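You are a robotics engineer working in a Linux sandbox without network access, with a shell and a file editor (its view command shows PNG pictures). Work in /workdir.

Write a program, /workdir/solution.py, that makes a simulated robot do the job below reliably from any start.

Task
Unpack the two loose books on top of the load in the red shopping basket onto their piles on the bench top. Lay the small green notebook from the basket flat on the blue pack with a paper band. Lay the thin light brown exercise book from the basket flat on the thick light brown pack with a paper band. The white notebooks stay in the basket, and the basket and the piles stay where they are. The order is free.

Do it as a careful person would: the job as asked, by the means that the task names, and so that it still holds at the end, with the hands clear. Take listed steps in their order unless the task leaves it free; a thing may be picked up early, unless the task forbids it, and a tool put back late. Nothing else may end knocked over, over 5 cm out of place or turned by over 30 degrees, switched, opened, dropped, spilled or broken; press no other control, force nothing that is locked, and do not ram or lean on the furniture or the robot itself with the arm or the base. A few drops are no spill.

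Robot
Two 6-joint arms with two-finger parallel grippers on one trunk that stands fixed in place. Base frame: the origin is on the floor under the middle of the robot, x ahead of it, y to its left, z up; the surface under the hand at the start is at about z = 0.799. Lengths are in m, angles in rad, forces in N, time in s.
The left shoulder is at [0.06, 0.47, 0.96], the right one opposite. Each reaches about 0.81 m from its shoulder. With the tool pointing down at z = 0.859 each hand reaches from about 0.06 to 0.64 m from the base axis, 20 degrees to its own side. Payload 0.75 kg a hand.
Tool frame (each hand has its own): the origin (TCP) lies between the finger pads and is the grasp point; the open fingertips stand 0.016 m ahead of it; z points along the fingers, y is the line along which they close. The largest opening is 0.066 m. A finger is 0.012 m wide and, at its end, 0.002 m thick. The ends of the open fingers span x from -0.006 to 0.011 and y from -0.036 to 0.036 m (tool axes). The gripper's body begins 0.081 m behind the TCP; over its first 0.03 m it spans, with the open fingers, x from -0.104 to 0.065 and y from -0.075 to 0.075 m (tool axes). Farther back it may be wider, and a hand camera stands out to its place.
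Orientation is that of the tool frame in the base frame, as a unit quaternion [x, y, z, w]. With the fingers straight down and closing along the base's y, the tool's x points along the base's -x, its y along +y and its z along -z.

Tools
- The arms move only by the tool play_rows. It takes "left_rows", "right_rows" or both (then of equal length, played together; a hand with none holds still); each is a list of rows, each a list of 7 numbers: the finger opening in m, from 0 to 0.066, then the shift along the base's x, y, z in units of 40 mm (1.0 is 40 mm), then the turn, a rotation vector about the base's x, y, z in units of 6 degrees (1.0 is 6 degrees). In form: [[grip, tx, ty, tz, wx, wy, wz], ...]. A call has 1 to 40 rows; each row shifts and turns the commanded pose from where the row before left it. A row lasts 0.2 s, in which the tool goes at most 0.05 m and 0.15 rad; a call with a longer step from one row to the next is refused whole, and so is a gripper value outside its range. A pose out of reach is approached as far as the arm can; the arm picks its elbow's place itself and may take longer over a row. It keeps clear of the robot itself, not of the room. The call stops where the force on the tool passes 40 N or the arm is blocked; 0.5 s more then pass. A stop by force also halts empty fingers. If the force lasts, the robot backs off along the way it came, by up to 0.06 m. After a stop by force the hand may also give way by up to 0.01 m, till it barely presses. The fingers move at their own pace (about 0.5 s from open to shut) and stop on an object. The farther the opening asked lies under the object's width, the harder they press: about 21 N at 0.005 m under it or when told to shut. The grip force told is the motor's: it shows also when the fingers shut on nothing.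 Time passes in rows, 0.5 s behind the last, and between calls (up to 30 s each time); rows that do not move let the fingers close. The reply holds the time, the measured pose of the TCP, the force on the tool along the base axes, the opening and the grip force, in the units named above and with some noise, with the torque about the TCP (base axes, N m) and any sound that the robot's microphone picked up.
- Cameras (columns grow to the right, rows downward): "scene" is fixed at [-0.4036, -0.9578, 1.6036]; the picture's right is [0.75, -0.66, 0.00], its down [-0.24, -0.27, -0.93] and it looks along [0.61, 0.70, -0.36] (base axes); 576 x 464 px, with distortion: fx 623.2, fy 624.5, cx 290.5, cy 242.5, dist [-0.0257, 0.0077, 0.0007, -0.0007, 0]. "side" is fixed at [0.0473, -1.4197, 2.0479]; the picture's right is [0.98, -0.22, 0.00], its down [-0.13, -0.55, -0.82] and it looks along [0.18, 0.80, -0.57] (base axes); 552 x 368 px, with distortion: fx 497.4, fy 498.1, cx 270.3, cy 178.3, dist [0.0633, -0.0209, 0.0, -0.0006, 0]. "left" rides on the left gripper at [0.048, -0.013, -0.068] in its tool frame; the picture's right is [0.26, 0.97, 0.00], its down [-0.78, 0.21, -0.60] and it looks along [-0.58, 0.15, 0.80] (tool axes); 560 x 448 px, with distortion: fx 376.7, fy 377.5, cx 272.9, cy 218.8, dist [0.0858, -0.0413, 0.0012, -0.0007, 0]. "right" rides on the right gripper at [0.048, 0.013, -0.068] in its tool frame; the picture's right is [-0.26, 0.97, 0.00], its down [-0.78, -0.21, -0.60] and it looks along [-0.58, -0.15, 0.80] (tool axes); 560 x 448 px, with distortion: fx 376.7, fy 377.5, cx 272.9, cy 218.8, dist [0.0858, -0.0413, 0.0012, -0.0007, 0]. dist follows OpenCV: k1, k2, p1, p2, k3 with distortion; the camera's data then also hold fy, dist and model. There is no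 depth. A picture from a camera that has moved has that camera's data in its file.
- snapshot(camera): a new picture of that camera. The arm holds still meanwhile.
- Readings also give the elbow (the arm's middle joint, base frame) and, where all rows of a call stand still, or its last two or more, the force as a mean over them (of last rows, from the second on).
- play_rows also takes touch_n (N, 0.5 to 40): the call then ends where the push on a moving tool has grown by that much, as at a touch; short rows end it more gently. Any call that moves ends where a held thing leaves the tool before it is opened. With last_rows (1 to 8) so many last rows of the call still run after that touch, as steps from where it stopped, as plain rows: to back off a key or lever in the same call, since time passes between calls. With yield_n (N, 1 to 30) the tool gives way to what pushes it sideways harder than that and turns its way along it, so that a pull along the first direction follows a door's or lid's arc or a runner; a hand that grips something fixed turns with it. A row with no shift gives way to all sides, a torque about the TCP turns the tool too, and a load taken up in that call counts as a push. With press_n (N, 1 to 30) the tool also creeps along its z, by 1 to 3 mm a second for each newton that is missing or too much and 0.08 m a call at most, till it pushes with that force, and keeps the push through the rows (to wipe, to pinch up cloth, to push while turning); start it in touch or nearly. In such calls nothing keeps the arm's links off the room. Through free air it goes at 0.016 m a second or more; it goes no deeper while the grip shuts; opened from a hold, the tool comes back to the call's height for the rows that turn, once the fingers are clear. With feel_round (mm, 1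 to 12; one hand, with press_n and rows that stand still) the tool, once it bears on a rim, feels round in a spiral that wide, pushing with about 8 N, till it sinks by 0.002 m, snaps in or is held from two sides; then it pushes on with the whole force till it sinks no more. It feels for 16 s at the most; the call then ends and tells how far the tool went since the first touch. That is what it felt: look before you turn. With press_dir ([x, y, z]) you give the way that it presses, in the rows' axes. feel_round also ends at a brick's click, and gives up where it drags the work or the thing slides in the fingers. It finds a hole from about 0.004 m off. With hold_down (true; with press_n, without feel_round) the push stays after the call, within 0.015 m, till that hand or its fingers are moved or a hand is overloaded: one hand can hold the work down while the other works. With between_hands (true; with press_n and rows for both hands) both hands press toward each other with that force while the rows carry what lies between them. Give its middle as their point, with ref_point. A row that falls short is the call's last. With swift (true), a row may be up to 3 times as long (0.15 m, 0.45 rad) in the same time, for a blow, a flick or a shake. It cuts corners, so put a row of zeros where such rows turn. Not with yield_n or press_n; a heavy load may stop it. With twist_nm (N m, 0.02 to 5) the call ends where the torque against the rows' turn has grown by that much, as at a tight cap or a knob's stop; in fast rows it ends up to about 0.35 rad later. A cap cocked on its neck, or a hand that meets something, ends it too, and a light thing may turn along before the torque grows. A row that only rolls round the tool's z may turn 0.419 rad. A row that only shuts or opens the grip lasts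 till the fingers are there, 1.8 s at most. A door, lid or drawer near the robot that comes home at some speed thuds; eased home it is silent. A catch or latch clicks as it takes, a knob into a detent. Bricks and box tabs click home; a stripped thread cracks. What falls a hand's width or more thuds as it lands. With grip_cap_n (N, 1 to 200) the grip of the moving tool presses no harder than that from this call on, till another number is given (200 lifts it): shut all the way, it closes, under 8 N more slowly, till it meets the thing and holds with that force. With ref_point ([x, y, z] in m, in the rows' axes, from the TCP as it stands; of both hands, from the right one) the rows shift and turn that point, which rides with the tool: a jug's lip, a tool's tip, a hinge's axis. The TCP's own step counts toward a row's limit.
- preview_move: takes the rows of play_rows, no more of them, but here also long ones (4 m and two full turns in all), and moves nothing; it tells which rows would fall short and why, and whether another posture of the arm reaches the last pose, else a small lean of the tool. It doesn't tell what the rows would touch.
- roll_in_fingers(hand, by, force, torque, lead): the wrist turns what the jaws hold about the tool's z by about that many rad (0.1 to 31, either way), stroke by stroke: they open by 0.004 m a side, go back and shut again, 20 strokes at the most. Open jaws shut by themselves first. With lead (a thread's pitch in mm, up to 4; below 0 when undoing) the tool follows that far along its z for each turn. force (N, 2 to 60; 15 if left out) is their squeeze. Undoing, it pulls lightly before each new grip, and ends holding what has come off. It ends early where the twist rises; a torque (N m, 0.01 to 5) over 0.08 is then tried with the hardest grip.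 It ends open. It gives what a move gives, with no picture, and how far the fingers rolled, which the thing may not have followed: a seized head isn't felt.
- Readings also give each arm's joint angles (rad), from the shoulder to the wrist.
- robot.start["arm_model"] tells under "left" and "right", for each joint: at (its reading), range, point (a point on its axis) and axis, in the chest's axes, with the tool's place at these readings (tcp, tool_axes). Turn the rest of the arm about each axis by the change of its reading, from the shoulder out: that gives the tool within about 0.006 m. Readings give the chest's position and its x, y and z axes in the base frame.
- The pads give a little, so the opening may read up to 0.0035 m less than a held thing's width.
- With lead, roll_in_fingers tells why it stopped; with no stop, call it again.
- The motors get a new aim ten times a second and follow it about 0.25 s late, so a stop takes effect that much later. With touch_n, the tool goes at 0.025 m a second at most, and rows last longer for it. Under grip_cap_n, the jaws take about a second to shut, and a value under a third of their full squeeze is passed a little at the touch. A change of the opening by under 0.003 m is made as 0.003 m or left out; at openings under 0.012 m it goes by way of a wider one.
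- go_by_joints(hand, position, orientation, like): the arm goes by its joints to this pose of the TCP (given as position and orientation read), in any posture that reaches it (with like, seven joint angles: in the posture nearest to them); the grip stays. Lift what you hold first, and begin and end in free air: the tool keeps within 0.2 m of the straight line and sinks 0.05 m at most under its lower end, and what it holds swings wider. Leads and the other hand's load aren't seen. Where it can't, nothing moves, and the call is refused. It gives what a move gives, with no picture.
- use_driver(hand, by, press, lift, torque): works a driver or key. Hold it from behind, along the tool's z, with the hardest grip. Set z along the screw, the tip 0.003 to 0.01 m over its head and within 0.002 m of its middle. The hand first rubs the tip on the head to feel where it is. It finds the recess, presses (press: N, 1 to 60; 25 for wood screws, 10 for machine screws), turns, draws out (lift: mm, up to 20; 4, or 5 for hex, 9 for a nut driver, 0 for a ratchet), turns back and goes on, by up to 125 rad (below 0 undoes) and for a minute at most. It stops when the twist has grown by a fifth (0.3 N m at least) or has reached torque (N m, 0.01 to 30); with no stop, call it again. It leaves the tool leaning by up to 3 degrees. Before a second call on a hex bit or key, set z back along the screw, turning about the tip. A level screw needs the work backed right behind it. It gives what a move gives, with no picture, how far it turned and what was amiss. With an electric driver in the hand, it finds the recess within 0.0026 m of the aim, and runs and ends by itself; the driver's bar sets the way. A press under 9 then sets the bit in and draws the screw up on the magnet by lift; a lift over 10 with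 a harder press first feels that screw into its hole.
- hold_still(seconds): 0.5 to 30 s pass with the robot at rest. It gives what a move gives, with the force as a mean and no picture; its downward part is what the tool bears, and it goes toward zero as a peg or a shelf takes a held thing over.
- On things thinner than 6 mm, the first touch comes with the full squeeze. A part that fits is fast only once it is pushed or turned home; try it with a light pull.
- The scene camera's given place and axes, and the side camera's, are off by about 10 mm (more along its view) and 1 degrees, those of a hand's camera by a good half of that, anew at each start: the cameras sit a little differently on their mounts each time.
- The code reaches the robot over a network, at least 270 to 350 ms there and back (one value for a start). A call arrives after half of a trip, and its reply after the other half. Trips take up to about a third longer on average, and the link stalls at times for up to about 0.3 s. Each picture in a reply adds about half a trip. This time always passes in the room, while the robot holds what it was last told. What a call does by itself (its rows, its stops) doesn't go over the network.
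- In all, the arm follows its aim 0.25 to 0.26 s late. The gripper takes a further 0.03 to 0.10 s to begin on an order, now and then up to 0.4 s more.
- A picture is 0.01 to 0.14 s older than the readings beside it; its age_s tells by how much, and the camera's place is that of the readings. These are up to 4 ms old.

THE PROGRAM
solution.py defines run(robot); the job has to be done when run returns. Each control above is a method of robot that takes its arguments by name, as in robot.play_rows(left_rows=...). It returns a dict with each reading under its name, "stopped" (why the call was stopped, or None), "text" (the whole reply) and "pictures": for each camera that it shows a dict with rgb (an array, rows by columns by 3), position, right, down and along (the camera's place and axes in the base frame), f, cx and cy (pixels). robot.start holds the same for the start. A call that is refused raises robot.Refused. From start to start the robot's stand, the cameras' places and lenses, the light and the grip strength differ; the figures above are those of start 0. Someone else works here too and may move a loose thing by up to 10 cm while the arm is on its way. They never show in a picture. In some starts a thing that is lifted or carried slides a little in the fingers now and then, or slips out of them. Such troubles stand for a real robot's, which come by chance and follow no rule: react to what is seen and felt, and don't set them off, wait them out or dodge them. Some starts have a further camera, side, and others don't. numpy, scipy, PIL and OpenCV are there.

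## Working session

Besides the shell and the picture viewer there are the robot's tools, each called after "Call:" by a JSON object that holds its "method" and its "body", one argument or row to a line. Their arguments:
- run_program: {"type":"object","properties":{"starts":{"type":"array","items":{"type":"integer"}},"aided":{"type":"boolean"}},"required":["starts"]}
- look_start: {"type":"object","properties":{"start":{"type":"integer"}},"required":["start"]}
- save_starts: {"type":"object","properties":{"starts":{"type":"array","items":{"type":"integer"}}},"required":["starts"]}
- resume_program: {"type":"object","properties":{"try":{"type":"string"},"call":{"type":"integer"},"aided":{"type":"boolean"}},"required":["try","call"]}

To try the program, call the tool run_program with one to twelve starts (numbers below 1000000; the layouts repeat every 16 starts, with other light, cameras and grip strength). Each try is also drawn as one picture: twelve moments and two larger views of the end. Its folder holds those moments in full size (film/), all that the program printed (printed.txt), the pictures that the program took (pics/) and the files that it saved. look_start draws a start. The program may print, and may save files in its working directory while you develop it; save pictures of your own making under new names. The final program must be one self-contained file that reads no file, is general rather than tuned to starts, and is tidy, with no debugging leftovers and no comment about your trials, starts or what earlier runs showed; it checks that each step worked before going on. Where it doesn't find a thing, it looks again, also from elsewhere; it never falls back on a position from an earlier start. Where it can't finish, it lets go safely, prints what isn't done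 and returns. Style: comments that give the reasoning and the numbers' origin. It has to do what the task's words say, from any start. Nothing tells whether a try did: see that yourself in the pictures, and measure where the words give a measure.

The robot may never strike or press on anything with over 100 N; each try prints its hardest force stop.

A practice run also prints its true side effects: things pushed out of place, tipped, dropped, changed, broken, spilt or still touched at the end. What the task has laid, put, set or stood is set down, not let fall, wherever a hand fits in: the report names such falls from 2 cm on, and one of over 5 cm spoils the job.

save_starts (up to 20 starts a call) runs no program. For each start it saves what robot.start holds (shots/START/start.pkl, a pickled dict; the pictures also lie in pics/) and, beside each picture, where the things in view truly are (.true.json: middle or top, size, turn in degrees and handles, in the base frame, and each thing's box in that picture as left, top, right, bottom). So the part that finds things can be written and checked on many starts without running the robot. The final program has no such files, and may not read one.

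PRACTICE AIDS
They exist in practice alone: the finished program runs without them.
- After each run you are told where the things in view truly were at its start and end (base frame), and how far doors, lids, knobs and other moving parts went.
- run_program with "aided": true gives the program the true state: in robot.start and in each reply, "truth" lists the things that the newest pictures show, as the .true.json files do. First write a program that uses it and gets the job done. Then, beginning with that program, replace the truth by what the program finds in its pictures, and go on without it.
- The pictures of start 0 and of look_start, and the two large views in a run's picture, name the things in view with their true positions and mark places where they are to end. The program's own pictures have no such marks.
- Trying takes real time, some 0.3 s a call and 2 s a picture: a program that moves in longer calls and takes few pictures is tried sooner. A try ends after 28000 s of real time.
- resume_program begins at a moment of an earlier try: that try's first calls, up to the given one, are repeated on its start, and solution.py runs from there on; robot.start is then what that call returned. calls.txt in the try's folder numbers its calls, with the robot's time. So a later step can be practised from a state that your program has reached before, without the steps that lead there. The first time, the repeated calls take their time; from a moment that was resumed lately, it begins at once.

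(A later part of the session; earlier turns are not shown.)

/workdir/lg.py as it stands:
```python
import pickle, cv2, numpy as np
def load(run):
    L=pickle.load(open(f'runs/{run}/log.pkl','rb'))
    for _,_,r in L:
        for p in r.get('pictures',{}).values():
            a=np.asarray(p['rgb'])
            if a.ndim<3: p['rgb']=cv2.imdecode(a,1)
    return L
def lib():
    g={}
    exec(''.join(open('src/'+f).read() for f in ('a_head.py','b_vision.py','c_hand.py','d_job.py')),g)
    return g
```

```bash
cd /workdir && cat src/d_job.py && cat mock.py
```

```text
# ---------------------------------------------------------------- the job

class Errand:
    """One hand takes one book from the basket to its pack.

    The books are wider than the grip, so they are taken by their faces where they stick out
    over the load, and set down with that end sticking out over the pack. A push on the edge
    then brings them home.
    """

    STANDOFF = 0.012    # fingertips to pack; its edge is known to about half of that
    PUSH_GAP = 0.010    # a push ends this far short of the pack, to spare it and the basket
    CENTRED = 0.015     # a book that is within this of where the push aims needs no other

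    def __init__(self, hand, book, pack):
        self.hand, self.book, self.pack = hand, book, pack
        self.estimate, self.inward = hand.estimate, hand.inward
        self.place = "way"      # where the hand is: at the "load", at the "pile" or on its "way"
        self.laid = False       # the book has been let go over the pack
        self.depth = 0.0        # how far the fingers reach over the book
        self.skew = 0.0         # yaw of the tool against the book
        self.askew = 0.0        # yaw of the book against the pack as it is set down

    @property
    def loose(self):
        """The book on the load, with its length leading away from the robot."""
        return Cover(self.estimate[self.book.name])

    @property
    def pile(self):
        """The pack, with its length leading from this arm's side towards the basket."""
        return Cover(self.estimate[self.pack.name], self.inward * np.pi / 2)

    @property
    def holding(self):
        # Half a thickness either way tells the book from nothing, and from two books.
        return self.hand.grip == 0 and -0.5 < self.hand.opening / self.book.thick - 1 < 0.4

    def check_hold(self):
        if not self.holding:
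            raise Trouble("the %s is not in the grip" % self.book.name)

    # Two waypoints, nearer to the robot than the basket and higher than its load. The wrist
    # changes from one posture to the other between them.

    def to_side(self):
        self.hand.go(np.array([0.34, -self.inward * 0.47, LOAD + 0.06]),
                     self.hand.level(self.inward * 55 * DEG), INWARD)
        self.place = "way"

    def to_middle(self):
        self.hand.go(np.array([0.29, -self.inward * 0.25, LOAD + 0.08]),
                     self.hand.level(self.inward * 10 * DEG), AHEAD)
        self.place = "way"

    # Finding

    def find_pack(self):
        """Searches this arm's side of the bench; tells whether the pack is there."""
        hand, inward = self.hand, self.inward
        self.to_side()
        for (y, yaw, pitch), x in product(((0.32, 70, 35), (0.34, 50, 50), (0.45, 70, 35)),
                                          (0.47, 0.39, 0.55)):
            hand.aim(np.array([x, -inward * y, PILES]), 0.37, inward * yaw * DEG, pitch * DEG, ON_TOP)
            before = self.estimate.copy()
            if hand.spot(self.pack) and self.measure_pack():
                break
            self.estimate.take(before)
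        self.to_side()
        return self.pack.name in self.estimate

    def measure_pack(self):
        """Views from steep to flat give the pack's height, and bear out that it is one."""
        seen = 0
        for distance, aside, pitch in ((0.36, 30, 50), (0.33, 10, 20), (0.27, 10, 5)):
            yaw = self.pile.yaw - self.inward * aside * DEG
            self.hand.aim(self.pile.middle, distance, yaw, pitch * DEG, ON_TOP)
            seen += self.hand.track(self.pack)
        return seen >= 2

    def find_book(self):
        hand, inward = self.hand, self.inward
        self.to_middle()
        for (yaw, pitch), (x, y) in product(((42, 32), (25, 42)),
                                            ((0.5, 0), (0.58, 0), (0.48, 0.1), (0.48, -0.1))):
            hand.aim(np.array([x, y, LOAD]), 0.33, inward * yaw * DEG, pitch * DEG)
            if hand.spot(self.book):
                return
        raise Trouble("the %s is not to be seen on the load" % self.book.name)

    def confirm(self):
        if not self.hand.track(self.book):
            raise Trouble("the %s is not where it was" % self.book.name)

    # Picking up

    def at_edge(self, depth, above, aside=0.0):
        """A point that far in from the middle of the book's near edge."""
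        return self.loose.point(depth - self.loose.length / 2, -self.inward * aside, above)

    def approach(self):
        """Comes up to the book's near edge, and looks on the way whether it is still there."""
        hand, inward = self.hand, self.inward
        hand.aim(self.loose.point(-0.03), 0.23, self.loose.yaw + inward * 33 * DEG, 25 * DEG)
        self.confirm()
        # Square on is best, but a tool that points more along the arm reaches farther.
        angles = inward * DEG * np.arange(0, 31, 3)
        self.skew = hand.first_in_reach(
            angles, lambda skew: (self.at_edge(0.03, 0.06), hand.level(self.loose.yaw + skew)), AHEAD)
        self.askew = hand.first_in_reach(-angles, lambda askew: self.laying(0.06, 0, askew), INWARD)
        hand.go(self.at_edge(-0.05, 0.04, 0.03), hand.level(self.loose.yaw + inward * 13 * DEG))
        self.confirm()
        self.place = "load"
        hand.settle(self.at_edge(-0.03, 0.012), hand.level(self.loose.yaw + self.skew), within=0.004)
        self.confirm()

    def pinch(self, depths):
        """Slides the fingers over and under the book's edge, by these stages, and shuts them."""
        hand, thick = self.hand, self.book.thick
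        # The basket's rim is close below, so most of the play goes above the book.
        hand.grip = thick + 0.018
        above = hand.grip / 2 - thick - (0.002 + 0.3 * thick)
        for self.depth in depths:
            hand.settle(self.at_edge(self.depth, above), hand.level(self.loose.yaw + self.skew),
                        within=np.array([0.002, 0.004, 0.0015]), pace=0.008, tries=3)
        hand.set_grip(0)
        self.check_hold()

    def draw_out(self, distance):
        """Lifts the book clear of what lies under it, and sets it down that much nearer."""
        hand, cover = self.hand, self.loose
        hand.move(self.at_edge(self.depth, 0.012), pace=0.005)
        hand.settle(self.at_edge(self.depth - distance, 0.012), within=0.003, pace=0.008)
        hand.settle(self.at_edge(self.depth - distance, -self.book.thick / 2), pace=0.005, tries=2)
        self.check_hold()
        hand.set_grip(self.book.thick + 0.014)
        self.estimate.relocate(self.book, cover.point(-distance), cover.yaw, 0.004, 0)

    def lift(self):
        self.hand.shift(0.02 * UP, pace=0.006)
        self.hand.shift(0.04 * UP, pace=0.01)
        self.check_hold()

    def pick_up(self):
        """Only some 3 cm of a book stick out, and held by so little its weight levers the
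        fingers apart. So it is drawn out first and then taken nearer to its middle: at 0.3 of
        its length, with which it still lies safely when it is let go."""
        self.find_book()
        self.approach()
        shallow, deep = 0.015 + 1.2 * self.book.thick, 0.3 * self.loose.length
        self.pinch((-0.02, -0.008, 0.008, shallow))
        self.draw_out(deep - shallow)
        self.pinch(((shallow + deep) / 2, deep))
        self.lift()

    # Laying down

    def laying(self, above, outward, askew):
        """The pose that holds the book that far above its place on the pack, with the whole arm
        swung outward about its base. Moving in by that joint alone keeps the height steady."""
        hand, pile = self.hand, self.pile
        tip = pile.point(-pile.length / 2 - self.STANDOFF, 0, above + self.book.thick / 2)
        tip -= hand.shoulder
        swing = turn(-self.inward * outward / np.linalg.norm(tip[:2]) * UP)
        return hand.shoulder + swing @ tip, swing @ hand.level(pile.yaw + self.skew + askew)

    def carry(self):
        self.to_middle()
        self.check_hold()
        self.to_side()
        self.check_hold()

    def slide_in(self):
        """The basket's rim and handle hang over the inner half of the pack. So the book comes
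        down with its far end over the outer third, and goes in under them 2 cm high."""
        hand = self.hand
        outward = self.loose.length - self.depth - self.STANDOFF - self.pile.length / 4
        hand.go(*self.laying(0.15, outward + 0.02, self.askew - self.inward * 10 * DEG))
        self.check_hold()
        self.place = "pile"
        hand.move(*self.laying(0.05, outward, self.askew))
        for share in (1, 0.5, 0):
            hand.settle(*self.laying(0.02, share * outward, self.askew), within=0.003, pace=0.01)
        self.check_hold()

    def set_down(self):
        self.hand.settle(*self.laying(-0.002, 0, self.askew), pace=0.005, tries=2)

    def let_go(self):
        hand, pile, thick = self.hand, self.pile, self.book.thick
        yaw = pile.yaw + self.askew
        middle = hand.tip + (self.loose.length / 2 - self.depth) * heading(yaw)
        self.estimate.relocate(self.book, [*middle[:2], pile.middle[2] + thick], yaw, 0.015, 0.004)
        self.laid = True
        # The next pack down may be close under the lower finger, so it opens only a little.
        hand.set_grip(thick + 0.016)
        hand.move(*self.laying(0.002, self.depth + 0.03, self.askew), pace=0.01)
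        hand.grip = WIDE
        hand.move(*self.laying(0.06, self.depth + 0.045, self.askew))

    def look_at_laid(self):
        """Finds the book on the pack; returns how far its near edge still has to go."""
        pile, ignore = self.pile, None
        if self.book.hue is self.pack.hue:
            ignore = pile.corners() + 0.01 * heading(pile.yaw) * [[1], [1], [0], [0]]
        for distance, aside, pitch in ((0.30, 10, 20), (0.36, 30, 45), (0.33, 35, 20)):
            self.hand.aim(pile.point(-0.04), distance, pile.yaw - self.inward * aside * DEG,
                          pitch * DEG, ON_TOP)
            if self.hand.track(self.book, ignore):
                return
        raise Trouble("the %s is not seen lying on the %s" % (self.book.name, self.pack.name))

    def push(self, start, end, across, above):
        """Pushes the book's edge with both open fingertips, which also squares it."""
        hand, pile = self.hand, self.pile
        # Pitched by 20 degrees, the fingers' lower flanks and the camera bracket clear the pile.
        axes = hand.level(pile.yaw, 20 * DEG, ON_TOP)
        before = pile.point(start - 0.02, across, above)
        hand.go(before + 0.05 * UP, axes)
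        self.place = "pile"
        hand.settle(before, axes, within=0.003)
        for along in np.linspace(start, end, 3)[1:]:
            hand.settle(pile.point(along, across, above), axes, within=0.003, tries=2, pace=0.006)
        length = self.loose.length
        self.estimate.relocate(self.book, pile.point(end + length / 2, across, above + self.book.thick / 2),
                               pile.yaw, 0.012, 0)
        hand.move(pile.point(end - 0.025, across, above + 0.01), pace=0.01)
        hand.shift(0.05 * UP)

    def square_up(self):
        for pushes in range(4):
            self.look_at_laid()
            pile, cover = self.pile, self.loose
            along, across, above = (cover.middle - pile.middle) @ pile.axes
            start = along - cover.length / 2
            end = -max(cover.length / 2, pile.length / 2 + self.PUSH_GAP)
            if end - start < self.CENTRED or pushes == 3:
                return np.hypot(along, across)
            self.push(start, end, across, above - self.book.thick / 2)

    # The whole errand

    def recover(self):
        """Gets the hand out into free air. A book that it holds over the load is put down."""
        hand = self.hand
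        back = -unit(hand.axes[:, 2] * [1, 1, 0])
        if self.place == "load":
            if self.holding:
                hand.settle(self.at_edge(self.depth, -self.book.thick / 2), pace=0.008, tries=2)
            hand.grip = max(hand.grip, self.book.thick + 0.024)
            hand.shift(0.008 * UP, pace=0.003)
            hand.shift(0.09 * back + 0.015 * UP, pace=0.01)
            hand.shift(0.05 * UP)
            self.to_middle()
        elif self.place == "pile":
            hand.shift(0.05 * back + 0.005 * UP, pace=0.01)
            hand.go(*self.laying(0.03, 0.12, self.askew))
            hand.go(*self.laying(0.15, 0.14, self.askew - self.inward * 10 * DEG))
            self.to_side()
        if not self.holding:
            hand.set_grip(WIDE)

    def run(self):
        for _ in range(4):
            try:
                if not self.laid:
                    if not self.holding:
                        self.pick_up()
                    self.carry()
                    self.slide_in()
                    self.set_down()
                    self.let_go()
                off = self.square_up()
                self.to_side()
                print("The %s lies on the %s, %.0f mm off its middle."
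                      % (self.book.name, self.pack.name, 1000 * off))
                return
            except Trouble as trouble:
                print("Trouble: %s." % trouble)
                self.recover()
        raise Trouble("gave up")


def run(robot):
    estimate = Estimate()
    hands = [Hand(robot, name, estimate) for name in ("right", "left")]
    # The notebook lies on the exercise book, so it goes first.
    for book, pack in ((NOTEBOOK, BLUE_PACK), (EXERCISE, BROWN_PACK)):
        try:
            for hand in hands:
                errand = Errand(hand, book, pack)
                if errand.find_pack():
                    hands.sort(key=lambda other: other is hand)
                    errand.run()
                    break
            else:
                raise Trouble("the %s is not to be seen" % pack.name)
        except Trouble as trouble:
            print("Not done: the %s is not on the %s (%s)." % (book.name, pack.name, trouble))
# kinematic mock with clearance report
from lg import *; from lay import layouts
import sys, io, contextlib, traceback
G=lib(); globals().update(G)
np.set_printoptions(precision=2,suppress=True,linewidth=220)
START=pickle.load(open('shots/0/start.pkl','rb'))
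def box(P,lo,hi,r=0):
    c=(np.array(lo)+hi)/2; hf=(np.array(hi)-lo)/2
    q=np.abs(P-c)-hf; q[:,:2]+=r
    d2=np.linalg.norm(np.maximum(q[:,:2],0),axis=1)+np.minimum(q[:,:2].max(1),0)-r
    q=np.c_[d2,q[:,2]]; return np.linalg.norm(np.maximum(q,0),axis=1)+np.minimum(q.max(1),0)
def obstacles(P):
    wall=np.min([box(P,(.39-.028*t,-.19-.072*t,.8+.29*t),(.67+.028*t,.154+.078*t,.86+.275*t),.04) for t in np.linspace(0,1,8)],axis=0)
    return dict(rim=box(P,(.35,-.275,1.125),(.71,.245,1.166),.05),wall=wall,load=box(P,(.405,-.15,1.17),(.655,.11,1.179)),
      pull=box(P,(.41,.235,.962),(.65,.287,1.14)),blue=np.minimum(box(P,(.336,-.439,.904),(.486,-.229,.944)),box(P,(.306,-.422,.8),(.556,-.246,.904))),
      brown=np.min([box(P,(.305,.221,.879),(.515,.371,.919)),box(P,(.342,.19,.8),(.518,.441,.879)),box(P,(.342,.24,.8),(.518,.491,.839))],axis=0),bench=P[:,2]-.8)
class Mock:
    class Refused(Exception): pass
    def __init__(s,shift,yaw):
        s.start=START; s.q={n:np.array(START[n+'_joint angles']) for n in ('left','right')}; s.o={'left':WIDE,'right':WIDE}; s.hands={}
        s.R=turn(yaw*UP); s.t=np.array(shift); s.yaw=yaw; s.rep=[]
    def w(s,p): return s.t+s.R@(np.array(p)-[.411,-.334,.924])
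    def true(s,thing):
        p,y,l,w={'green notebook':((.442,-.024,1.195),0,.21,.15),'exercise book':((.462,-.023,1.185),0,.2,.194),'blue pack':((.411,-.334,.944),90,.21,.15),'brown pack':((.41,.296,.919),0,.21,.15)}[thing.name]
        return np.array([*s.w(p),0,0,y*DEG+s.yaw,l,w])
    def reply(s):
        r={'text':'','stopped':None}
        for n,h in s.hands.items():
            p,a,_=h.forward(s.q[n]); r.update({n+'_position':p,n+'_orientation':Rotation.from_matrix(a).as_quat(),n+'_opening':s.o[n],n+'_joint angles':s.q[n].copy()})
        return r
    def check(s,n,Q):
        h=s.hands[n]; worst={}; tilt=0; rmin=9
        for q in Q:
            p,a,_=h.forward(q); o=s.o[n]; hw=max(.05,o/2+.042)
            parts={'finger':np.vstack([finger_points(o,sd,b) for sd in (-1,1) for b in (0,.02,.04,.06,.08,.097)]),
              'body':np.array([[x,y,z] for x in (-.05,0,.065) for y in (-hw,0,hw) for z in (-.081,-.11)]+[[-.104,y,z] for y in (-.025,.025) for z in (-.081,-.13)]+[[x,y,z] for x in (-.04,.04) for y in (-.04,.04) for z in (-.15,-.2,-.24)])}
            parts={k:v@a.T+p for k,v in parts.items()}
            if getattr(h,'held',None):
                C=(a@h.held[1]).T+p+a@TIP; parts['book']=np.vstack([np.linspace(C[i],C[(i+1)%4],12) for i in range(4)]); tilt=max(tilt,np.arccos(min(1,abs(a[2,1])))/DEG)
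            rmin=min(rmin,np.linalg.norm((p-.2*a[:,2]-h.shoulder)[:2])) if p[2]-.2*a[2,2]<1.1 else rmin
            for k,P in parts.items():
                for ob,d in obstacles((P-s.t)@s.R+[.411,-.334,.924]).items(): worst[k+'-'+ob]=min(worst.get(k+'-'+ob,9),d.min())
        fr=[f for f in traceback.extract_stack() if f.filename=='<string>' and f.lineno>NJ]
        s.rep.append((n,tuple(f.lineno-NJ for f in fr),worst,tilt,rmin,np.abs(np.array(Q)[:,5]).min(),np.abs(np.array(Q)[-1]-Q[0]).max()))
    def go_by_joints(s,hand,position,orientation,like):
        s.check(hand,np.linspace(s.q[hand],like,14)); s.q[hand]=np.array(like); return s.reply()
    def play_rows(s,**kw):
        (k,rows),=kw.items(); n=k[:-5]; h=s.hands[n]; p,a,_=h.forward(s.q[n]); Q=[s.q[n]]
        for r in rows:
            p=p+np.array(r[1:4])*.04; a=turn(np.array(r[4:])*6*DEG)@a; s.o[n]=r[0] or (.0096 if n=='right' else .0046)
            q=h.inverse(p+a@TIP,a,s.q[n])
            if q is None: raise RuntimeError('row out of reach %s %s'%(n,s.q[n]))
            s.q[n]=q; Q.append(q)
        s.check(n,Q); return s.reply()
    def snapshot(s,**k): pass
NJ=sum(len(open('src/'+f).read().splitlines()) for f in ('a_head.py','b_vision.py','c_hand.py'))
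SRC=open('src/d_job.py').read().splitlines()
_init=Hand.__init__
def init(s,robot,name,*a): _init(s,robot,name,*a); robot.hands[name]=s
def spot(s,thing):
    if thing.name not in s.estimate: s.estimate.add(thing.name,s.robot.true(thing),np.eye(8)*1e-6)
    return True
Hand.__init__=init; Hand.snapshot=lambda s:None; Hand.track=lambda s,*a,**k:True; Hand.spot=spot
_sg=Hand.set_grip; CUR={}
_p=Errand.pinch
def p(s,*a):
    r=_p(s,*a); h=s.hand; h.held=(s.book,h.axes.T@(Cover(h.estimate[s.book.name]).corners()-h.tip).T); return r
def sg(s,o): s.held=None; return _sg(s,o)
Errand.pinch=p; Hand.set_grip=sg
if __name__=='__main__':
    LS=[(T['small notebook pack of six']['centre'],T['small notebook pack of six']['yaw']*DEG) for T in layouts()]
    if len(sys.argv)>1:
        rng=np.random.default_rng(0)
        for _ in range(int(sys.argv[1])):
            y=rng.uniform(-8,8)*DEG; b=np.array([rng.uniform(.52,.65),rng.uniform(-.04,.03),.924+rng.uniform(-.01,.01)]); LS.append((b+turn(y*UP)@[-.119,-.316,0],y))
    def one(i):
        m=Mock(*LS[i]); err=None
        with contextlib.redirect_stdout(io.StringIO()) as o:
            try: run(m)
            except Exception as e: err=(repr(e),[f.lineno-NJ for f in traceback.extract_tb(e.__traceback__) if f.filename=='<string>' and f.lineno>NJ])
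        if 'ot done' in o.getvalue() or 'rouble' in o.getvalue(): err=o.getvalue()[-300:]
        return m.rep,err
    from multiprocessing import Pool
    agg={}
    for i,(rep,err) in enumerate(Pool(4).map(one,range(len(LS)))):
        if err: print('layout',i,np.array(LS[i][0]),round(LS[i][1]/DEG),err)
        for n,line,worst,tilt,rmin,wr,big in rep:
            a=agg.setdefault((n,line),{'tilt':0,'r':9,'wr':9,'big':0}); a['tilt']=max(a['tilt'],tilt); a['r']=min(a['r'],rmin); a['wr']=min(a['wr'],wr); a['big']=max(a['big'],big)
            for k,v in worst.items():
                if v<a.get(k,(9,))[0]: a[k]=(v,i)
    for (n,line),a in agg.items():
        o=['%s %.0f(%d)'%(k,v[0]*1000,v[1]) for k,v in a.items() if '-' in k and v[0]<.025]
        if a['tilt']>3: o.append('tilt %.0f'%a['tilt'])
        if a['r']<.14: o.append('r %.3f'%a['r'])
        if a['wr']<.25: o.append('wrist %.2f'%a['wr'])
        if a['big']>2: o.append('big %.1f'%a['big'])
        if o: print(n[0],SRC[line[-1]-1].strip()[:42],'|',*o)
```

Call:
{"method": "run_program", "body": {
  "starts": [2,10,12,13,14,15],
  "aided": true
}}

```text
start 2: the program ran to its end; ended at 259 s after 180 calls; force stops 0; side effects: none; picture: runs/011_start2/film.png
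truly, at the start (base frame, m): small plain notebook middle [0.533, 0.015, 1.185], turned -97.0 degrees; small notebook pack of six middle [0.465, -0.289, 0.92], turned -7.0 degrees; exercise book middle [0.553, 0.012, 1.178], turned -97.0 degrees; exercise book pack of six middle [0.538, 0.336, 0.895], turned -97.0 degrees; notebook pack of five middle [0.485, -0.292, 0.883], turned -97.0 degrees; notebook pack of five middle [0.485, -0.292, 0.848], turned -97.0 degrees; notebook pack of four middle [0.561, 0.354, 0.855], turned -7.0 degrees; bench basket pull handle middle [0.654, 0.29, 1.021], turned to -0.0 degrees (shut 0.0, open 140.0); bench basket rear handle middle [0.6, -0.17, 1.157], turned to -0.0 degrees (shut 0.0, open 92.0); notebook pack of five middle [0.485, -0.292, 0.813], turned -97.0 degrees; notebook pack of four middle [0.567, 0.403, 0.815], turned -7.0 degrees; bench basket front handle middle [0.642, 0.189, 1.157], turned to -0.0 degrees (shut 0.0, open 92.0)
truly, at the end (base frame, m): small plain notebook middle [0.46, -0.296, 0.945], turned -7.0 degrees; small notebook pack of six middle [0.465, -0.289, 0.92], turned -7.0 degrees; exercise book middle [0.542, 0.359, 0.918], turned 172.0 degrees; exercise book pack of six middle [0.539, 0.336, 0.895], turned -97.0 degrees; bench basket rear handle middle [0.6, -0.17, 1.157], turned to -0.0 degrees (shut 0.0, open 92.0); bench basket pull handle middle [0.654, 0.29, 1.021], turned to -0.0 degrees (shut 0.0, open 140.0); bench basket front handle middle [0.642, 0.189, 1.157], turned to -0.0 degrees (shut 0.0, open 92.0); notebook pack of five middle [0.485, -0.292, 0.883], turned -97.0 degrees
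truly, parts that move: bench basket pull handle turns from 0 (shut) to 140 (open) degrees: -0 at the start, -0 to -0 on the way, -0 at the end; bench basket rear handle turns from 0 (shut) to 92 (open) degrees: -0 at the start, -0 to -0 on the way, -0 at the end; bench basket front handle turns from 0 (shut) to 92 (open) degrees: -0 at the start, -0 to -0 on the way, -0 at the end; bench basket rear left wheel turns from 0 (shut) to 360 (open) degrees: -0 at the start, -0 to -0 on the way, -0 at the end; white grid notebook cover turns from 0 (shut) to 180 (open) degrees: -0 at the start, -0 to -0 on the way, -0 at the end; white ruled notebook cover turns from 0 (shut) to 180 (open) degrees: -0 at the start, -0 to -0 on the way, -0 at the end; bench basket rear right wheel turns from 0 (shut) to 360 (open) degrees: -0 at the start, -0 to -0 on the way, -0 at the end; bench basket front left wheel turns from 0 (shut) to 360 (open) degrees: -0 at the start, -0 to -0 on the way, -0 at the end

start 10: the program ran to its end; ended at 251 s after 176 calls; force stops 0; side effects: none; picture: runs/011_start10/film.png
truly, at the start (base frame, m): small plain notebook middle [0.509, 0.002, 1.191], turned -94.0 degrees; small notebook pack of six middle [0.455, -0.305, 0.926], turned -4.0 degrees; exercise book middle [0.529, 0.0, 1.183], turned -94.0 degrees; exercise book pack of six middle [0.5, 0.323, 0.901], turned -94.0 degrees; notebook pack of five middle [0.475, -0.306, 0.888], turned -94.0 degrees; notebook pack of five middle [0.475, -0.306, 0.853], turned -94.0 degrees; bench basket pull handle middle [0.618, 0.282, 1.026], turned to -0.0 degrees (shut 0.0, open 140.0); notebook pack of four middle [0.522, 0.342, 0.861], turned -4.0 degrees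; bench basket rear handle middle [0.584, -0.18, 1.163], turned to -0.0 degrees (shut 0.0, open 92.0); notebook pack of four middle [0.525, 0.392, 0.821], turned -4.0 degrees; notebook pack of five middle [0.475, -0.306, 0.818], turned -94.0 degrees; bench basket front handle middle [0.61, 0.181, 1.163], turned to -0.0 degrees (shut 0.0, open 92.0)
truly, at the end (base frame, m): small plain notebook middle [0.448, -0.321, 0.951], turned -4.0 degrees; small notebook pack of six middle [0.455, -0.305, 0.926], turned -4.0 degrees; exercise book middle [0.503, 0.337, 0.923], turned 177.0 degrees; exercise book pack of six middle [0.5, 0.323, 0.901], turned -94.0 degrees; bench basket rear handle middle [0.584, -0.18, 1.163], turned to -0.0 degrees (shut 0.0, open 92.0); bench basket pull handle middle [0.618, 0.282, 1.026], turned to -0.0 degrees (shut 0.0, open 140.0); bench basket front handle middle [0.61, 0.181, 1.163], turned to -0.0 degrees (shut 0.0, open 92.0); notebook pack of five middle [0.475, -0.306, 0.888], turned -94.0 degrees; notebook pack of four middle [0.522, 0.342, 0.861], turned -4.0 degrees; notebook pack of five middle [0.475, -0.306, 0.853], turned -94.0 degrees
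truly, parts that move: bench basket pull handle turns from 0 (shut) to 140 (open) degrees: -0 at the start, -0 to -0 on the way, -0 at the end; bench basket rear handle turns from 0 (shut) to 92 (open) degrees: -0 at the start, -0 to -0 on the way, -0 at the end; bench basket front handle turns from 0 (shut) to 92 (open) degrees: -0 at the start, -0 to -0 on the way, -0 at the end; white grid notebook cover turns from 0 (shut) to 180 (open) degrees: -0 at the start, -0 to -0 on the way, -0 at the end; bench basket rear right wheel turns from 0 (shut) to 360 (open) degrees: -0 at the start, -0 to -0 on the way, -0 at the end; bench basket front left wheel turns from 0 (shut) to 360 (open) degrees: -0 at the start, -0 to -0 on the way, -0 at the end; bench basket front right wheel turns from 0 (shut) to 360 (open) degrees: -0 at the start, -0 to -0 on the way, -0 at the end

start 12: the program ran to its end; ended at 257 s after 187 calls; force stops 0; side effects: none; picture: runs/011_start12/film.png
truly, at the start (base frame, m): small plain notebook middle [0.537, 0.013, 1.185], turned -87.0 degrees; small notebook pack of six middle [0.532, -0.302, 0.92], turned 3.0 degrees; exercise book middle [0.566, 0.01, 1.177], turned -87.0 degrees; exercise book pack of six middle [0.495, 0.327, 0.895], turned -87.0 degrees; bench basket pull handle middle [0.617, 0.301, 1.02], turned to -0.0 degrees (shut 0.0, open 140.0); notebook pack of four middle [0.514, 0.348, 0.855], turned 3.0 degrees; notebook pack of four middle [0.511, 0.398, 0.815], turned 3.0 degrees; notebook pack of five middle [0.552, -0.301, 0.882], turned -87.0 degrees; bench basket front handle middle [0.623, 0.2, 1.157], turned to -0.0 degrees (shut 0.0, open 92.0); notebook pack of five middle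 [0.552, -0.301, 0.847], turned -87.0 degrees
truly, at the end (base frame, m): small plain notebook middle [0.53, -0.319, 0.945], turned 3.0 degrees; small notebook pack of six middle [0.532, -0.302, 0.92], turned 3.0 degrees; exercise book middle [0.5, 0.335, 0.917], turned -176.0 degrees; exercise book pack of six middle [0.495, 0.327, 0.895], turned -87.0 degrees; bench basket pull handle middle [0.617, 0.301, 1.02], turned to -0.0 degrees (shut 0.0, open 140.0); bench basket front handle middle [0.623, 0.2, 1.157], turned to -0.0 degrees (shut 0.0, open 92.0); notebook pack of four middle [0.514, 0.348, 0.855], turned 3.0 degrees
truly, parts that move: bench basket pull handle turns from 0 (shut) to 140 (open) degrees: -0 at the start, -0 to -0 on the way, -0 at the end; bench basket front handle turns from 0 (shut) to 92 (open) degrees: -0 at the start, -0 to -0 on the way, -0 at the end; bench basket rear handle turns from 0 (shut) to 92 (open) degrees: -0 at the start, -0 to -0 on the way, -0 at the end; bench basket rear left wheel turns from 0 (shut) to 360 (open) degrees: -0 at the start, -0 to -0 on the way, 0 at the end; white grid notebook cover turns from 0 (shut) to 180 (open) degrees: -0 at the start, -0 to -0 on the way, -0 at the end; bench basket rear right wheel turns from 0 (shut) to 360 (open) degrees: -0 at the start, -0 to -0 on the way, 0 at the end; bench basket front left wheel turns from 0 (shut) to 360 (open) degrees: 0 at the start, 0 to 0 on the way, 0 at the end; bench basket front right wheel turns from 0 (shut) to 360 (open) degrees: 0 at the start, 0 to 0 on the way, 0 at the end

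start 13: the program ran to its end; ended at 230 s after 170 calls; force stops 0; side effects: none; picture: runs/011_start13/film.png
truly, at the start (base frame, m): small plain notebook middle [0.532, 0.014, 1.188], turned -95.0 degrees; small notebook pack of six middle [0.47, -0.292, 0.922], turned -5.0 degrees; exercise book middle [0.552, 0.012, 1.18], turned -95.0 degrees; exercise book pack of six middle [0.531, 0.335, 0.897], turned -95.0 degrees; notebook pack of five middle [0.49, -0.294, 0.885], turned -95.0 degrees; notebook pack of five middle [0.49, -0.294, 0.85], turned -95.0 degrees; notebook pack of four middle [0.552, 0.353, 0.857], turned -5.0 degrees; bench basket pull handle middle [0.647, 0.291, 1.023], turned to -0.0 degrees (shut 0.0, open 140.0); bench basket rear handle middle [0.603, -0.17, 1.159], turned to -0.0 degrees (shut 0.0, open 92.0); notebook pack of five middle [0.49, -0.294, 0.815], turned -95.0 degrees; notebook pack of four middle [0.557, 0.403, 0.817], turned -5.0 degrees; bench basket front handle middle [0.637, 0.191, 1.159], turned to -0.0 degrees (shut 0.0, open 92.0)
truly, at the end (base frame, m): small plain notebook middle [0.467, -0.307, 0.947], turned -7.0 degrees; small notebook pack of six middle [0.47, -0.292, 0.922], turned -5.0 degrees; exercise book middle [0.542, 0.354, 0.92], turned 175.0 degrees; exercise book pack of six middle [0.531, 0.335, 0.897], turned -95.0 degrees; bench basket pull handle middle [0.647, 0.291, 1.023], turned to -0.0 degrees (shut 0.0, open 140.0); bench basket front handle middle [0.637, 0.191, 1.159], turned to -0.0 degrees (shut 0.0, open 92.0); bench basket rear handle middle [0.603, -0.17, 1.159], turned to -0.0 degrees (shut 0.0, open 92.0); notebook pack of five middle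 [0.49, -0.294, 0.885], turned -95.0 degrees
truly, parts that move: bench basket pull handle turns from 0 (shut) to 140 (open) degrees: -0 at the start, -0 to -0 on the way, -0 at the end; bench basket rear handle turns from 0 (shut) to 92 (open) degrees: -0 at the start, -0 to -0 on the way, -0 at the end; bench basket front handle turns from 0 (shut) to 92 (open) degrees: -0 at the start, -0 to -0 on the way, -0 at the end; bench basket rear left wheel turns from 0 (shut) to 360 (open) degrees: -0 at the start, -0 to -0 on the way, 0 at the end; white grid notebook cover turns from 0 (shut) to 180 (open) degrees: -0 at the start, -0 to -0 on the way, -0 at the end; white ruled notebook cover turns from 0 (shut) to 180 (open) degrees: -0 at the start, -0 to -0 on the way, -0 at the end; bench basket rear right wheel turns from 0 (shut) to 360 (open) degrees: 0 at the start, 0 to 0 on the way, 0 at the end; bench basket front left wheel turns from 0 (shut) to 360 (open) degrees: 0 at the start, 0 to 0 on the way, 0 at the end

start 14: the program ran to its end; ended at 226 s after 163 calls; force stops 0; side effects: none; picture: runs/011_start14/film.png
truly, at the start (base frame, m): small plain notebook middle [0.509, -0.011, 1.193], turned -95.0 degrees; small notebook pack of six middle [0.455, -0.327, 0.927], turned -5.0 degrees; exercise book middle [0.535, -0.023, 1.185], turned -95.0 degrees; exercise book pack of six middle [0.512, 0.3, 0.902], turned -95.0 degrees; notebook pack of five middle [0.475, -0.329, 0.89], turned -95.0 degrees; notebook pack of five middle [0.475, -0.329, 0.855], turned -95.0 degrees; bench basket rear handle middle [0.587, -0.205, 1.164], turned to -0.0 degrees (shut 0.0, open 92.0); notebook pack of five middle [0.475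, -0.329, 0.82], turned -95.0 degrees; notebook pack of four middle [0.534, 0.318, 0.862], turned -5.0 degrees; bench basket pull handle middle [0.629, 0.257, 1.028], turned to -0.0 degrees (shut 0.0, open 140.0); notebook pack of four middle [0.538, 0.368, 0.822], turned -5.0 degrees; bench basket front handle middle [0.62, 0.156, 1.164], turned to -0.0 degrees (shut 0.0, open 92.0); bench basket rear left wheel middle [0.44, -0.188, 0.833], turned to -0.0 degrees (shut 0.0, open 360.0)
truly, at the end (base frame, m): small plain notebook middle [0.452, -0.341, 0.952], turned -5.0 degrees; small notebook pack of six middle [0.455, -0.327, 0.927], turned -5.0 degrees; exercise book middle [0.514, 0.314, 0.925], turned 174.0 degrees; exercise book pack of six middle [0.512, 0.3, 0.902], turned -95.0 degrees; bench basket rear handle middle [0.587, -0.205, 1.164], turned to -0.0 degrees (shut 0.0, open 92.0); notebook pack of five middle [0.475, -0.329, 0.89], turned -95.0 degrees; bench basket pull handle middle [0.629, 0.257, 1.028], turned to -0.0 degrees (shut 0.0, open 140.0); bench basket front handle middle [0.62, 0.156, 1.164], turned to -0.0 degrees (shut 0.0, open 92.0)
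truly, parts that move: bench basket rear handle turns from 0 (shut) to 92 (open) degrees: -0 at the start, -0 to -0 on the way, -0 at the end; bench basket pull handle turns from 0 (shut) to 140 (open) degrees: -0 at the start, -0 to -0 on the way, -0 at the end; bench basket front handle turns from 0 (shut) to 92 (open) degrees: -0 at the start, -0 to -0 on the way, -0 at the end; bench basket rear left wheel turns from 0 (shut) to 360 (open) degrees: -0 at the start, -0 to -0 on the way, 0 at the end; white grid notebook cover turns from 0 (shut) to 180 (open) degrees: -0 at the start, -0 to -0 on the way, -0 at the end; white ruled notebook cover turns from 0 (shut) to 180 (open) degrees: -0 at the start, -0 to -0 on the way, -0 at the end; white grid notebook cover turns from 0 (shut) to 180 (open) degrees: -0 at the start, -0 to -0 on the way, -0 at the end; white ruled notebook cover turns from 0 (shut) to 180 (open) degrees: -0 at the start, -0 to -0 on the way, -0 at the end

start 15: the program ran to its end; ended at 211 s after 157 calls; force stops 0; side effects: exercise a is still touched; exercise a doesn't lie flat; picture: runs/011_start15/film.png
truly, at the start (base frame, m): small plain notebook middle [0.494, 0.003, 1.182], turned -92.0 degrees; small notebook pack of six middle [0.449, -0.306, 0.917], turned -2.0 degrees; exercise book middle [0.514, 0.002, 1.175], turned -92.0 degrees; exercise book pack of six middle [0.476, 0.324, 0.892], turned -92.0 degrees; notebook pack of five middle [0.469, -0.307, 0.879], turned -92.0 degrees; bench basket pull handle middle [0.594, 0.286, 1.017], turned to -0.0 degrees (shut 0.0, open 140.0); notebook pack of four middle [0.497, 0.343, 0.852], turned -2.0 degrees; notebook pack of five middle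 [0.469, -0.307, 0.844], turned -92.0 degrees; bench basket rear handle middle [0.574, -0.177, 1.154], turned to -0.0 degrees (shut 0.0, open 92.0); notebook pack of four middle [0.499, 0.393, 0.812], turned -2.0 degrees; bench basket front handle middle [0.59, 0.185, 1.154], turned to -0.0 degrees (shut 0.0, open 92.0); notebook pack of five middle [0.469, -0.307, 0.809], turned -92.0 degrees
truly, at the end (base frame, m): small plain notebook middle [0.446, -0.321, 0.942], turned -4.0 degrees; small notebook pack of six middle [0.449, -0.306, 0.917], turned -2.0 degrees; exercise book middle [0.236, 0.056, 0.82], turned -106.0 degrees; exercise book pack of six middle [0.476, 0.324, 0.892], turned -92.0 degrees; notebook pack of five middle [0.582, 0.007, 1.155], turned -92.0 degrees; notebook pack of five middle [0.582, 0.007, 1.12], turned -92.0 degrees; bench basket front handle middle [0.59, 0.183, 1.154], turned to -0.0 degrees (shut 0.0, open 92.0); notebook pack of three middle [0.582, 0.007, 1.085], turned -92.0 degrees; white grid notebook cover middle [0.582, 0.002, 1.067], turned to -0.0 degrees (shut 0.0, open 180.0); grid notebook middle [0.582, 0.002, 1.06], turned 177.0 degrees; bench basket rear handle middle [0.574, -0.179, 1.154], turned to -0.0 degrees (shut 0.0, open 92.0); ruled notebook middle [0.582, 0.002, 1.046], turned 174.0 degrees; grid notebook middle [0.582, 0.002, 1.032], turned 176.0 degrees; ruled notebook middle [0.582, 0.002, 1.018], turned 178.0 degrees; notebook pack of five middle [0.469, -0.307, 0.879], turned -92.0 degrees; notebook pack of three middle [0.582, 0.01, 0.994], turned 176.0 degrees
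truly, parts that move: bench basket pull handle turns from 0 (shut) to 140 (open) degrees: -0 at the start, -0 to -0 on the way, -0 at the end; bench basket rear handle turns from 0 (shut) to 92 (open) degrees: -0 at the start, -0 to -0 on the way, -0 at the end; bench basket front handle turns from 0 (shut) to 92 (open) degrees: -0 at the start, -0 to -0 on the way, -0 at the end; bench basket rear left wheel turns from 0 (shut) to 360 (open) degrees: -0 at the start, -0 to -0 on the way, -0 at the end; white grid notebook cover turns from 0 (shut) to 180 (open) degrees: -0 at the start, -0 to -0 on the way, -0 at the end; bench basket rear right wheel turns from 0 (shut) to 360 (open) degrees: -0 at the start, -0 to -0 on the way, -0 at the end; bench basket front left wheel turns from 0 (shut) to 360 (open) degrees: -0 at the start, -0 to -0 on the way, -0 at the end; bench basket front right wheel turns from 0 (shut) to 360 (open) degrees: -0 at the start, -0 to -0 on the way, -0 at the end
```

```bash
cd /workdir && cat runs/011_start15/out.txt | cut -c1-220; cat runs/011_start15/printed.txt; for s in 2 10 12 13 14; do echo == $s; grep -E "FAIL|DIP|TROUBLE|STOP|lies|Not|refused" runs/011_start$s/out.txt | cut -c1-160; done
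```

```text
   #3 fit r blue  ok e0123 chi 5 460 -310 945 yaw 86.5 211x148 T 449 -306 top 937 yaw 88 tilt 0 L210
   #5 fit r blue  ok e0123 chi 4 454 -320 935 yaw 86.5 208x148 T 449 -306 top 937 yaw 88 tilt 0 L210
   #7 fit r blue  ok e0123 chi 1 455 -320 934 yaw 85.5 208x148 T 449 -306 top 937 yaw 88 tilt 0 L210
   #9 fit r blue  ok e013 chi 0 454 -320 935 yaw 85.6 208x148 T 449 -306 top 937 yaw 88 tilt 0 L210
   #13 fit r green ok e0123 chi 0 504 -15 1188 yaw -4.1 211x150 T 494 3 top 1187 yaw -2 tilt 0 L210
   #15 fit r green ok e0123 chi 0 503 -15 1189 yaw -4.1 209x149 T 494 3 top 1187 yaw -2 tilt 0 L210
   #17 fit r green ok e012 chi 1 503 -14 1189 yaw -4.0 209x149 T 494 3 top 1187 yaw -2 tilt 0 L210
   #20 fit r green ok e012 chi 0 504 -14 1188 yaw -4.0 210x149 T 494 3 top 1187 yaw -2 tilt 0 L210
pinch #28 t38 r [ 427.   -9. 1186.] open 0.0094 T 495 3 top 1190 yaw -3 tilt 1 L210 rel [16. -2. 67.] 1
draw_out #36 t48 r [ 389.   -7. 1186.] open 0.0246 T 457 3 top 1187 yaw -3 tilt 0 L210 
pinch #43 t55 r [ 427.   -8. 1186.] open 0.0094 T 458 5 top 1191 yaw -4 tilt 1 L210 rel [15. -2. 30.] -0
lift #46 t59 r [ 428.  -10. 1242.] open 0.0094 T 459 3 top 1247 yaw -4 tilt 1 L210 rel [15. -2. 30.] 0
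   #48 refused it found no way there; nothing moved
carry #51 t68 r [ 341. -469. 1244.] open 0.0094 T 365 -422 top 1251 yaw 55 tilt 2 L210 rel [ 8. -2. 52.] 0
slide_in #57 t77 r [ 445. -438.  959.] open 0.0094 T 446 -382 top 965 yaw 86 tilt 1 L210 rel [ 3. -0. 56.] 0
set_down #60 t80 r [ 444. -436.  941.] open 0.0094 T 444 -380 top 947 yaw 86 tilt 0 L210 rel [ 4.  0. 56.] 0
let_go #64 t87 r [ 443. -545.  989.] open 0.0655 T 444 -380 top 947 yaw 86 tilt 0 L210 
   #66 fit r green ok e0123 chi 9 446 -397 946 yaw 84.9 208x150 T 444 -380 top 947 yaw 86 tilt 0 L210
push #75 t103 r [ 445. -457.  997.] open 0.0655 T 446 -321 top 947 yaw 86 tilt 0 L210 
   #77 fit r green ok e0123 chi 1 450 -337 946 yaw 84.3 208x150 T 446 -321 top 947 yaw 86 tilt 0 L210
The green notebook lies on the blue pack, 17 mm off its middle.
   #81 fit l brown ok e012 chi 0 467 317 904 yaw -1.3 210x150 T 476 324 top 912 yaw -2 tilt 0 L210
   #83 fit l brown ok e012 chi 2 479 317 909 yaw -1.2 209x149 T 476 324 top 912 yaw -2 tilt 0 L210
   #85 fit l brown ok e012 chi 0 478 317 909 yaw -1.6 209x149 T 476 324 top 912 yaw -2 tilt 0 L210
   #87 fit l brown ok e012 chi 1 477 319 910 yaw -2.2 208x149 T 476 324 top 912 yaw -2 tilt 0 L210
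   #91 fit l exerc ok e0123 chi 1 534 -1 1164 yaw -2.6 182x179 T 514 2 top 1177 yaw -2 tilt 0 L172
   #93 fit l exerc ok e0123 chi 1 517 2 1178 yaw -2.7 172x168 T 514 2 top 1177 yaw -2 tilt 0 L172
   #95 fit l exerc ok e023 chi 0 516 2 1179 yaw -2.8 172x168 T 514 2 top 1177 yaw -2 tilt 0 L172
   #98 fit l exerc ok e023 chi 0 516 2 1179 yaw -2.8 172x168 T 514 2 top 1177 yaw -2 tilt 0 L172
pinch #112 t151 l [ 457.    7. 1181.] open 0.0044 T 522 0 top 1185 yaw -2 tilt 2 L172 rel [ 5.  2. 65.] 0
draw_out #118 t159 l [ 418.    8. 1178.] open 0.0193 T 484 0 top 1177 yaw -2 tilt 0 L172 
pinch #125 t167 l [ 454.    4. 1179.] open 0.0044 T 495 -3 top 1182 yaw -1 tilt 1 L172 rel [ 6.  2. 41.] 1
   #127 DIP left 0.0099 1.6
TROUBLE in lift the exercise book is not in the grip
lift #128 t171 l [ 455.    3. 1238.] open 0.0099 T 496 -6 top 1241 yaw -1 tilt 1 L172 rel [ 7.  1. 42.] 2
Trouble: the exercise book is not in the grip.
   #132 heard: thud
recover #134 t181 l [ 291.  245. 1264.] open 0.066 T 236 56 top 848 yaw -16 tilt 166 L172 
Trouble: the left camera gets no view.
recover #139 t188 l [ 327.   35. 1322.] open 0.066 T 236 56 top 848 yaw -16 tilt 166 L172 
   #140 refused it found no way there; nothing moved
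   #142 refused it found no way there; nothing moved
Trouble: the left camera gets no view.
recover #148 t199 l [ 327.   36. 1322.] open 0.066 T 236 56 top 848 yaw -16 tilt 166 L172 
   #149 refused it found no way there; nothing moved
   #151 refused it found no way there; nothing moved
Trouble: the left camera gets no view.
recover #157 t210 l [ 327.   36. 1321.] open 0.066 T 236 56 top 848 yaw -16 tilt 166 L172 
Not done: the exercise book is not on the brown pack (gave up).
== 2
   #49 refused it found no way there; nothing moved
The green notebook lies on the blue pack, 9 mm off its middle.
   #127 DIP left 0.0054 2.7
   #130 refused it found no way there; nothing moved
The exercise book lies on the brown pack, 20 mm off its middle.
== 10
   #50 refused it found no way there; nothing moved
The green notebook lies on the blue pack, 17 mm off its middle.
   #127 refused it found no way there; nothing moved
The exercise book lies on the brown pack, 15 mm off its middle.
== 12
   #48 refused it found no way there; nothing moved
The green notebook lies on the blue pack, 11 mm off its middle.
   #146 refused it found no way there; nothing moved
The exercise book lies on the brown pack, 7 mm off its middle.
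== 13
   #47 refused it found no way there; nothing moved
The green notebook lies on the blue pack, 17 mm off its middle.
   #120 refused it found no way there; nothing moved
The exercise book lies on the brown pack, 17 mm off its middle.
== 14
   #49 refused it found no way there; nothing moved
   #50 refused it found no way there; nothing moved
The green notebook lies on the blue pack, 12 mm off its middle.
   #134 refused it found no way there; nothing moved
The exercise book lies on the brown pack, 15 mm off its middle.
```

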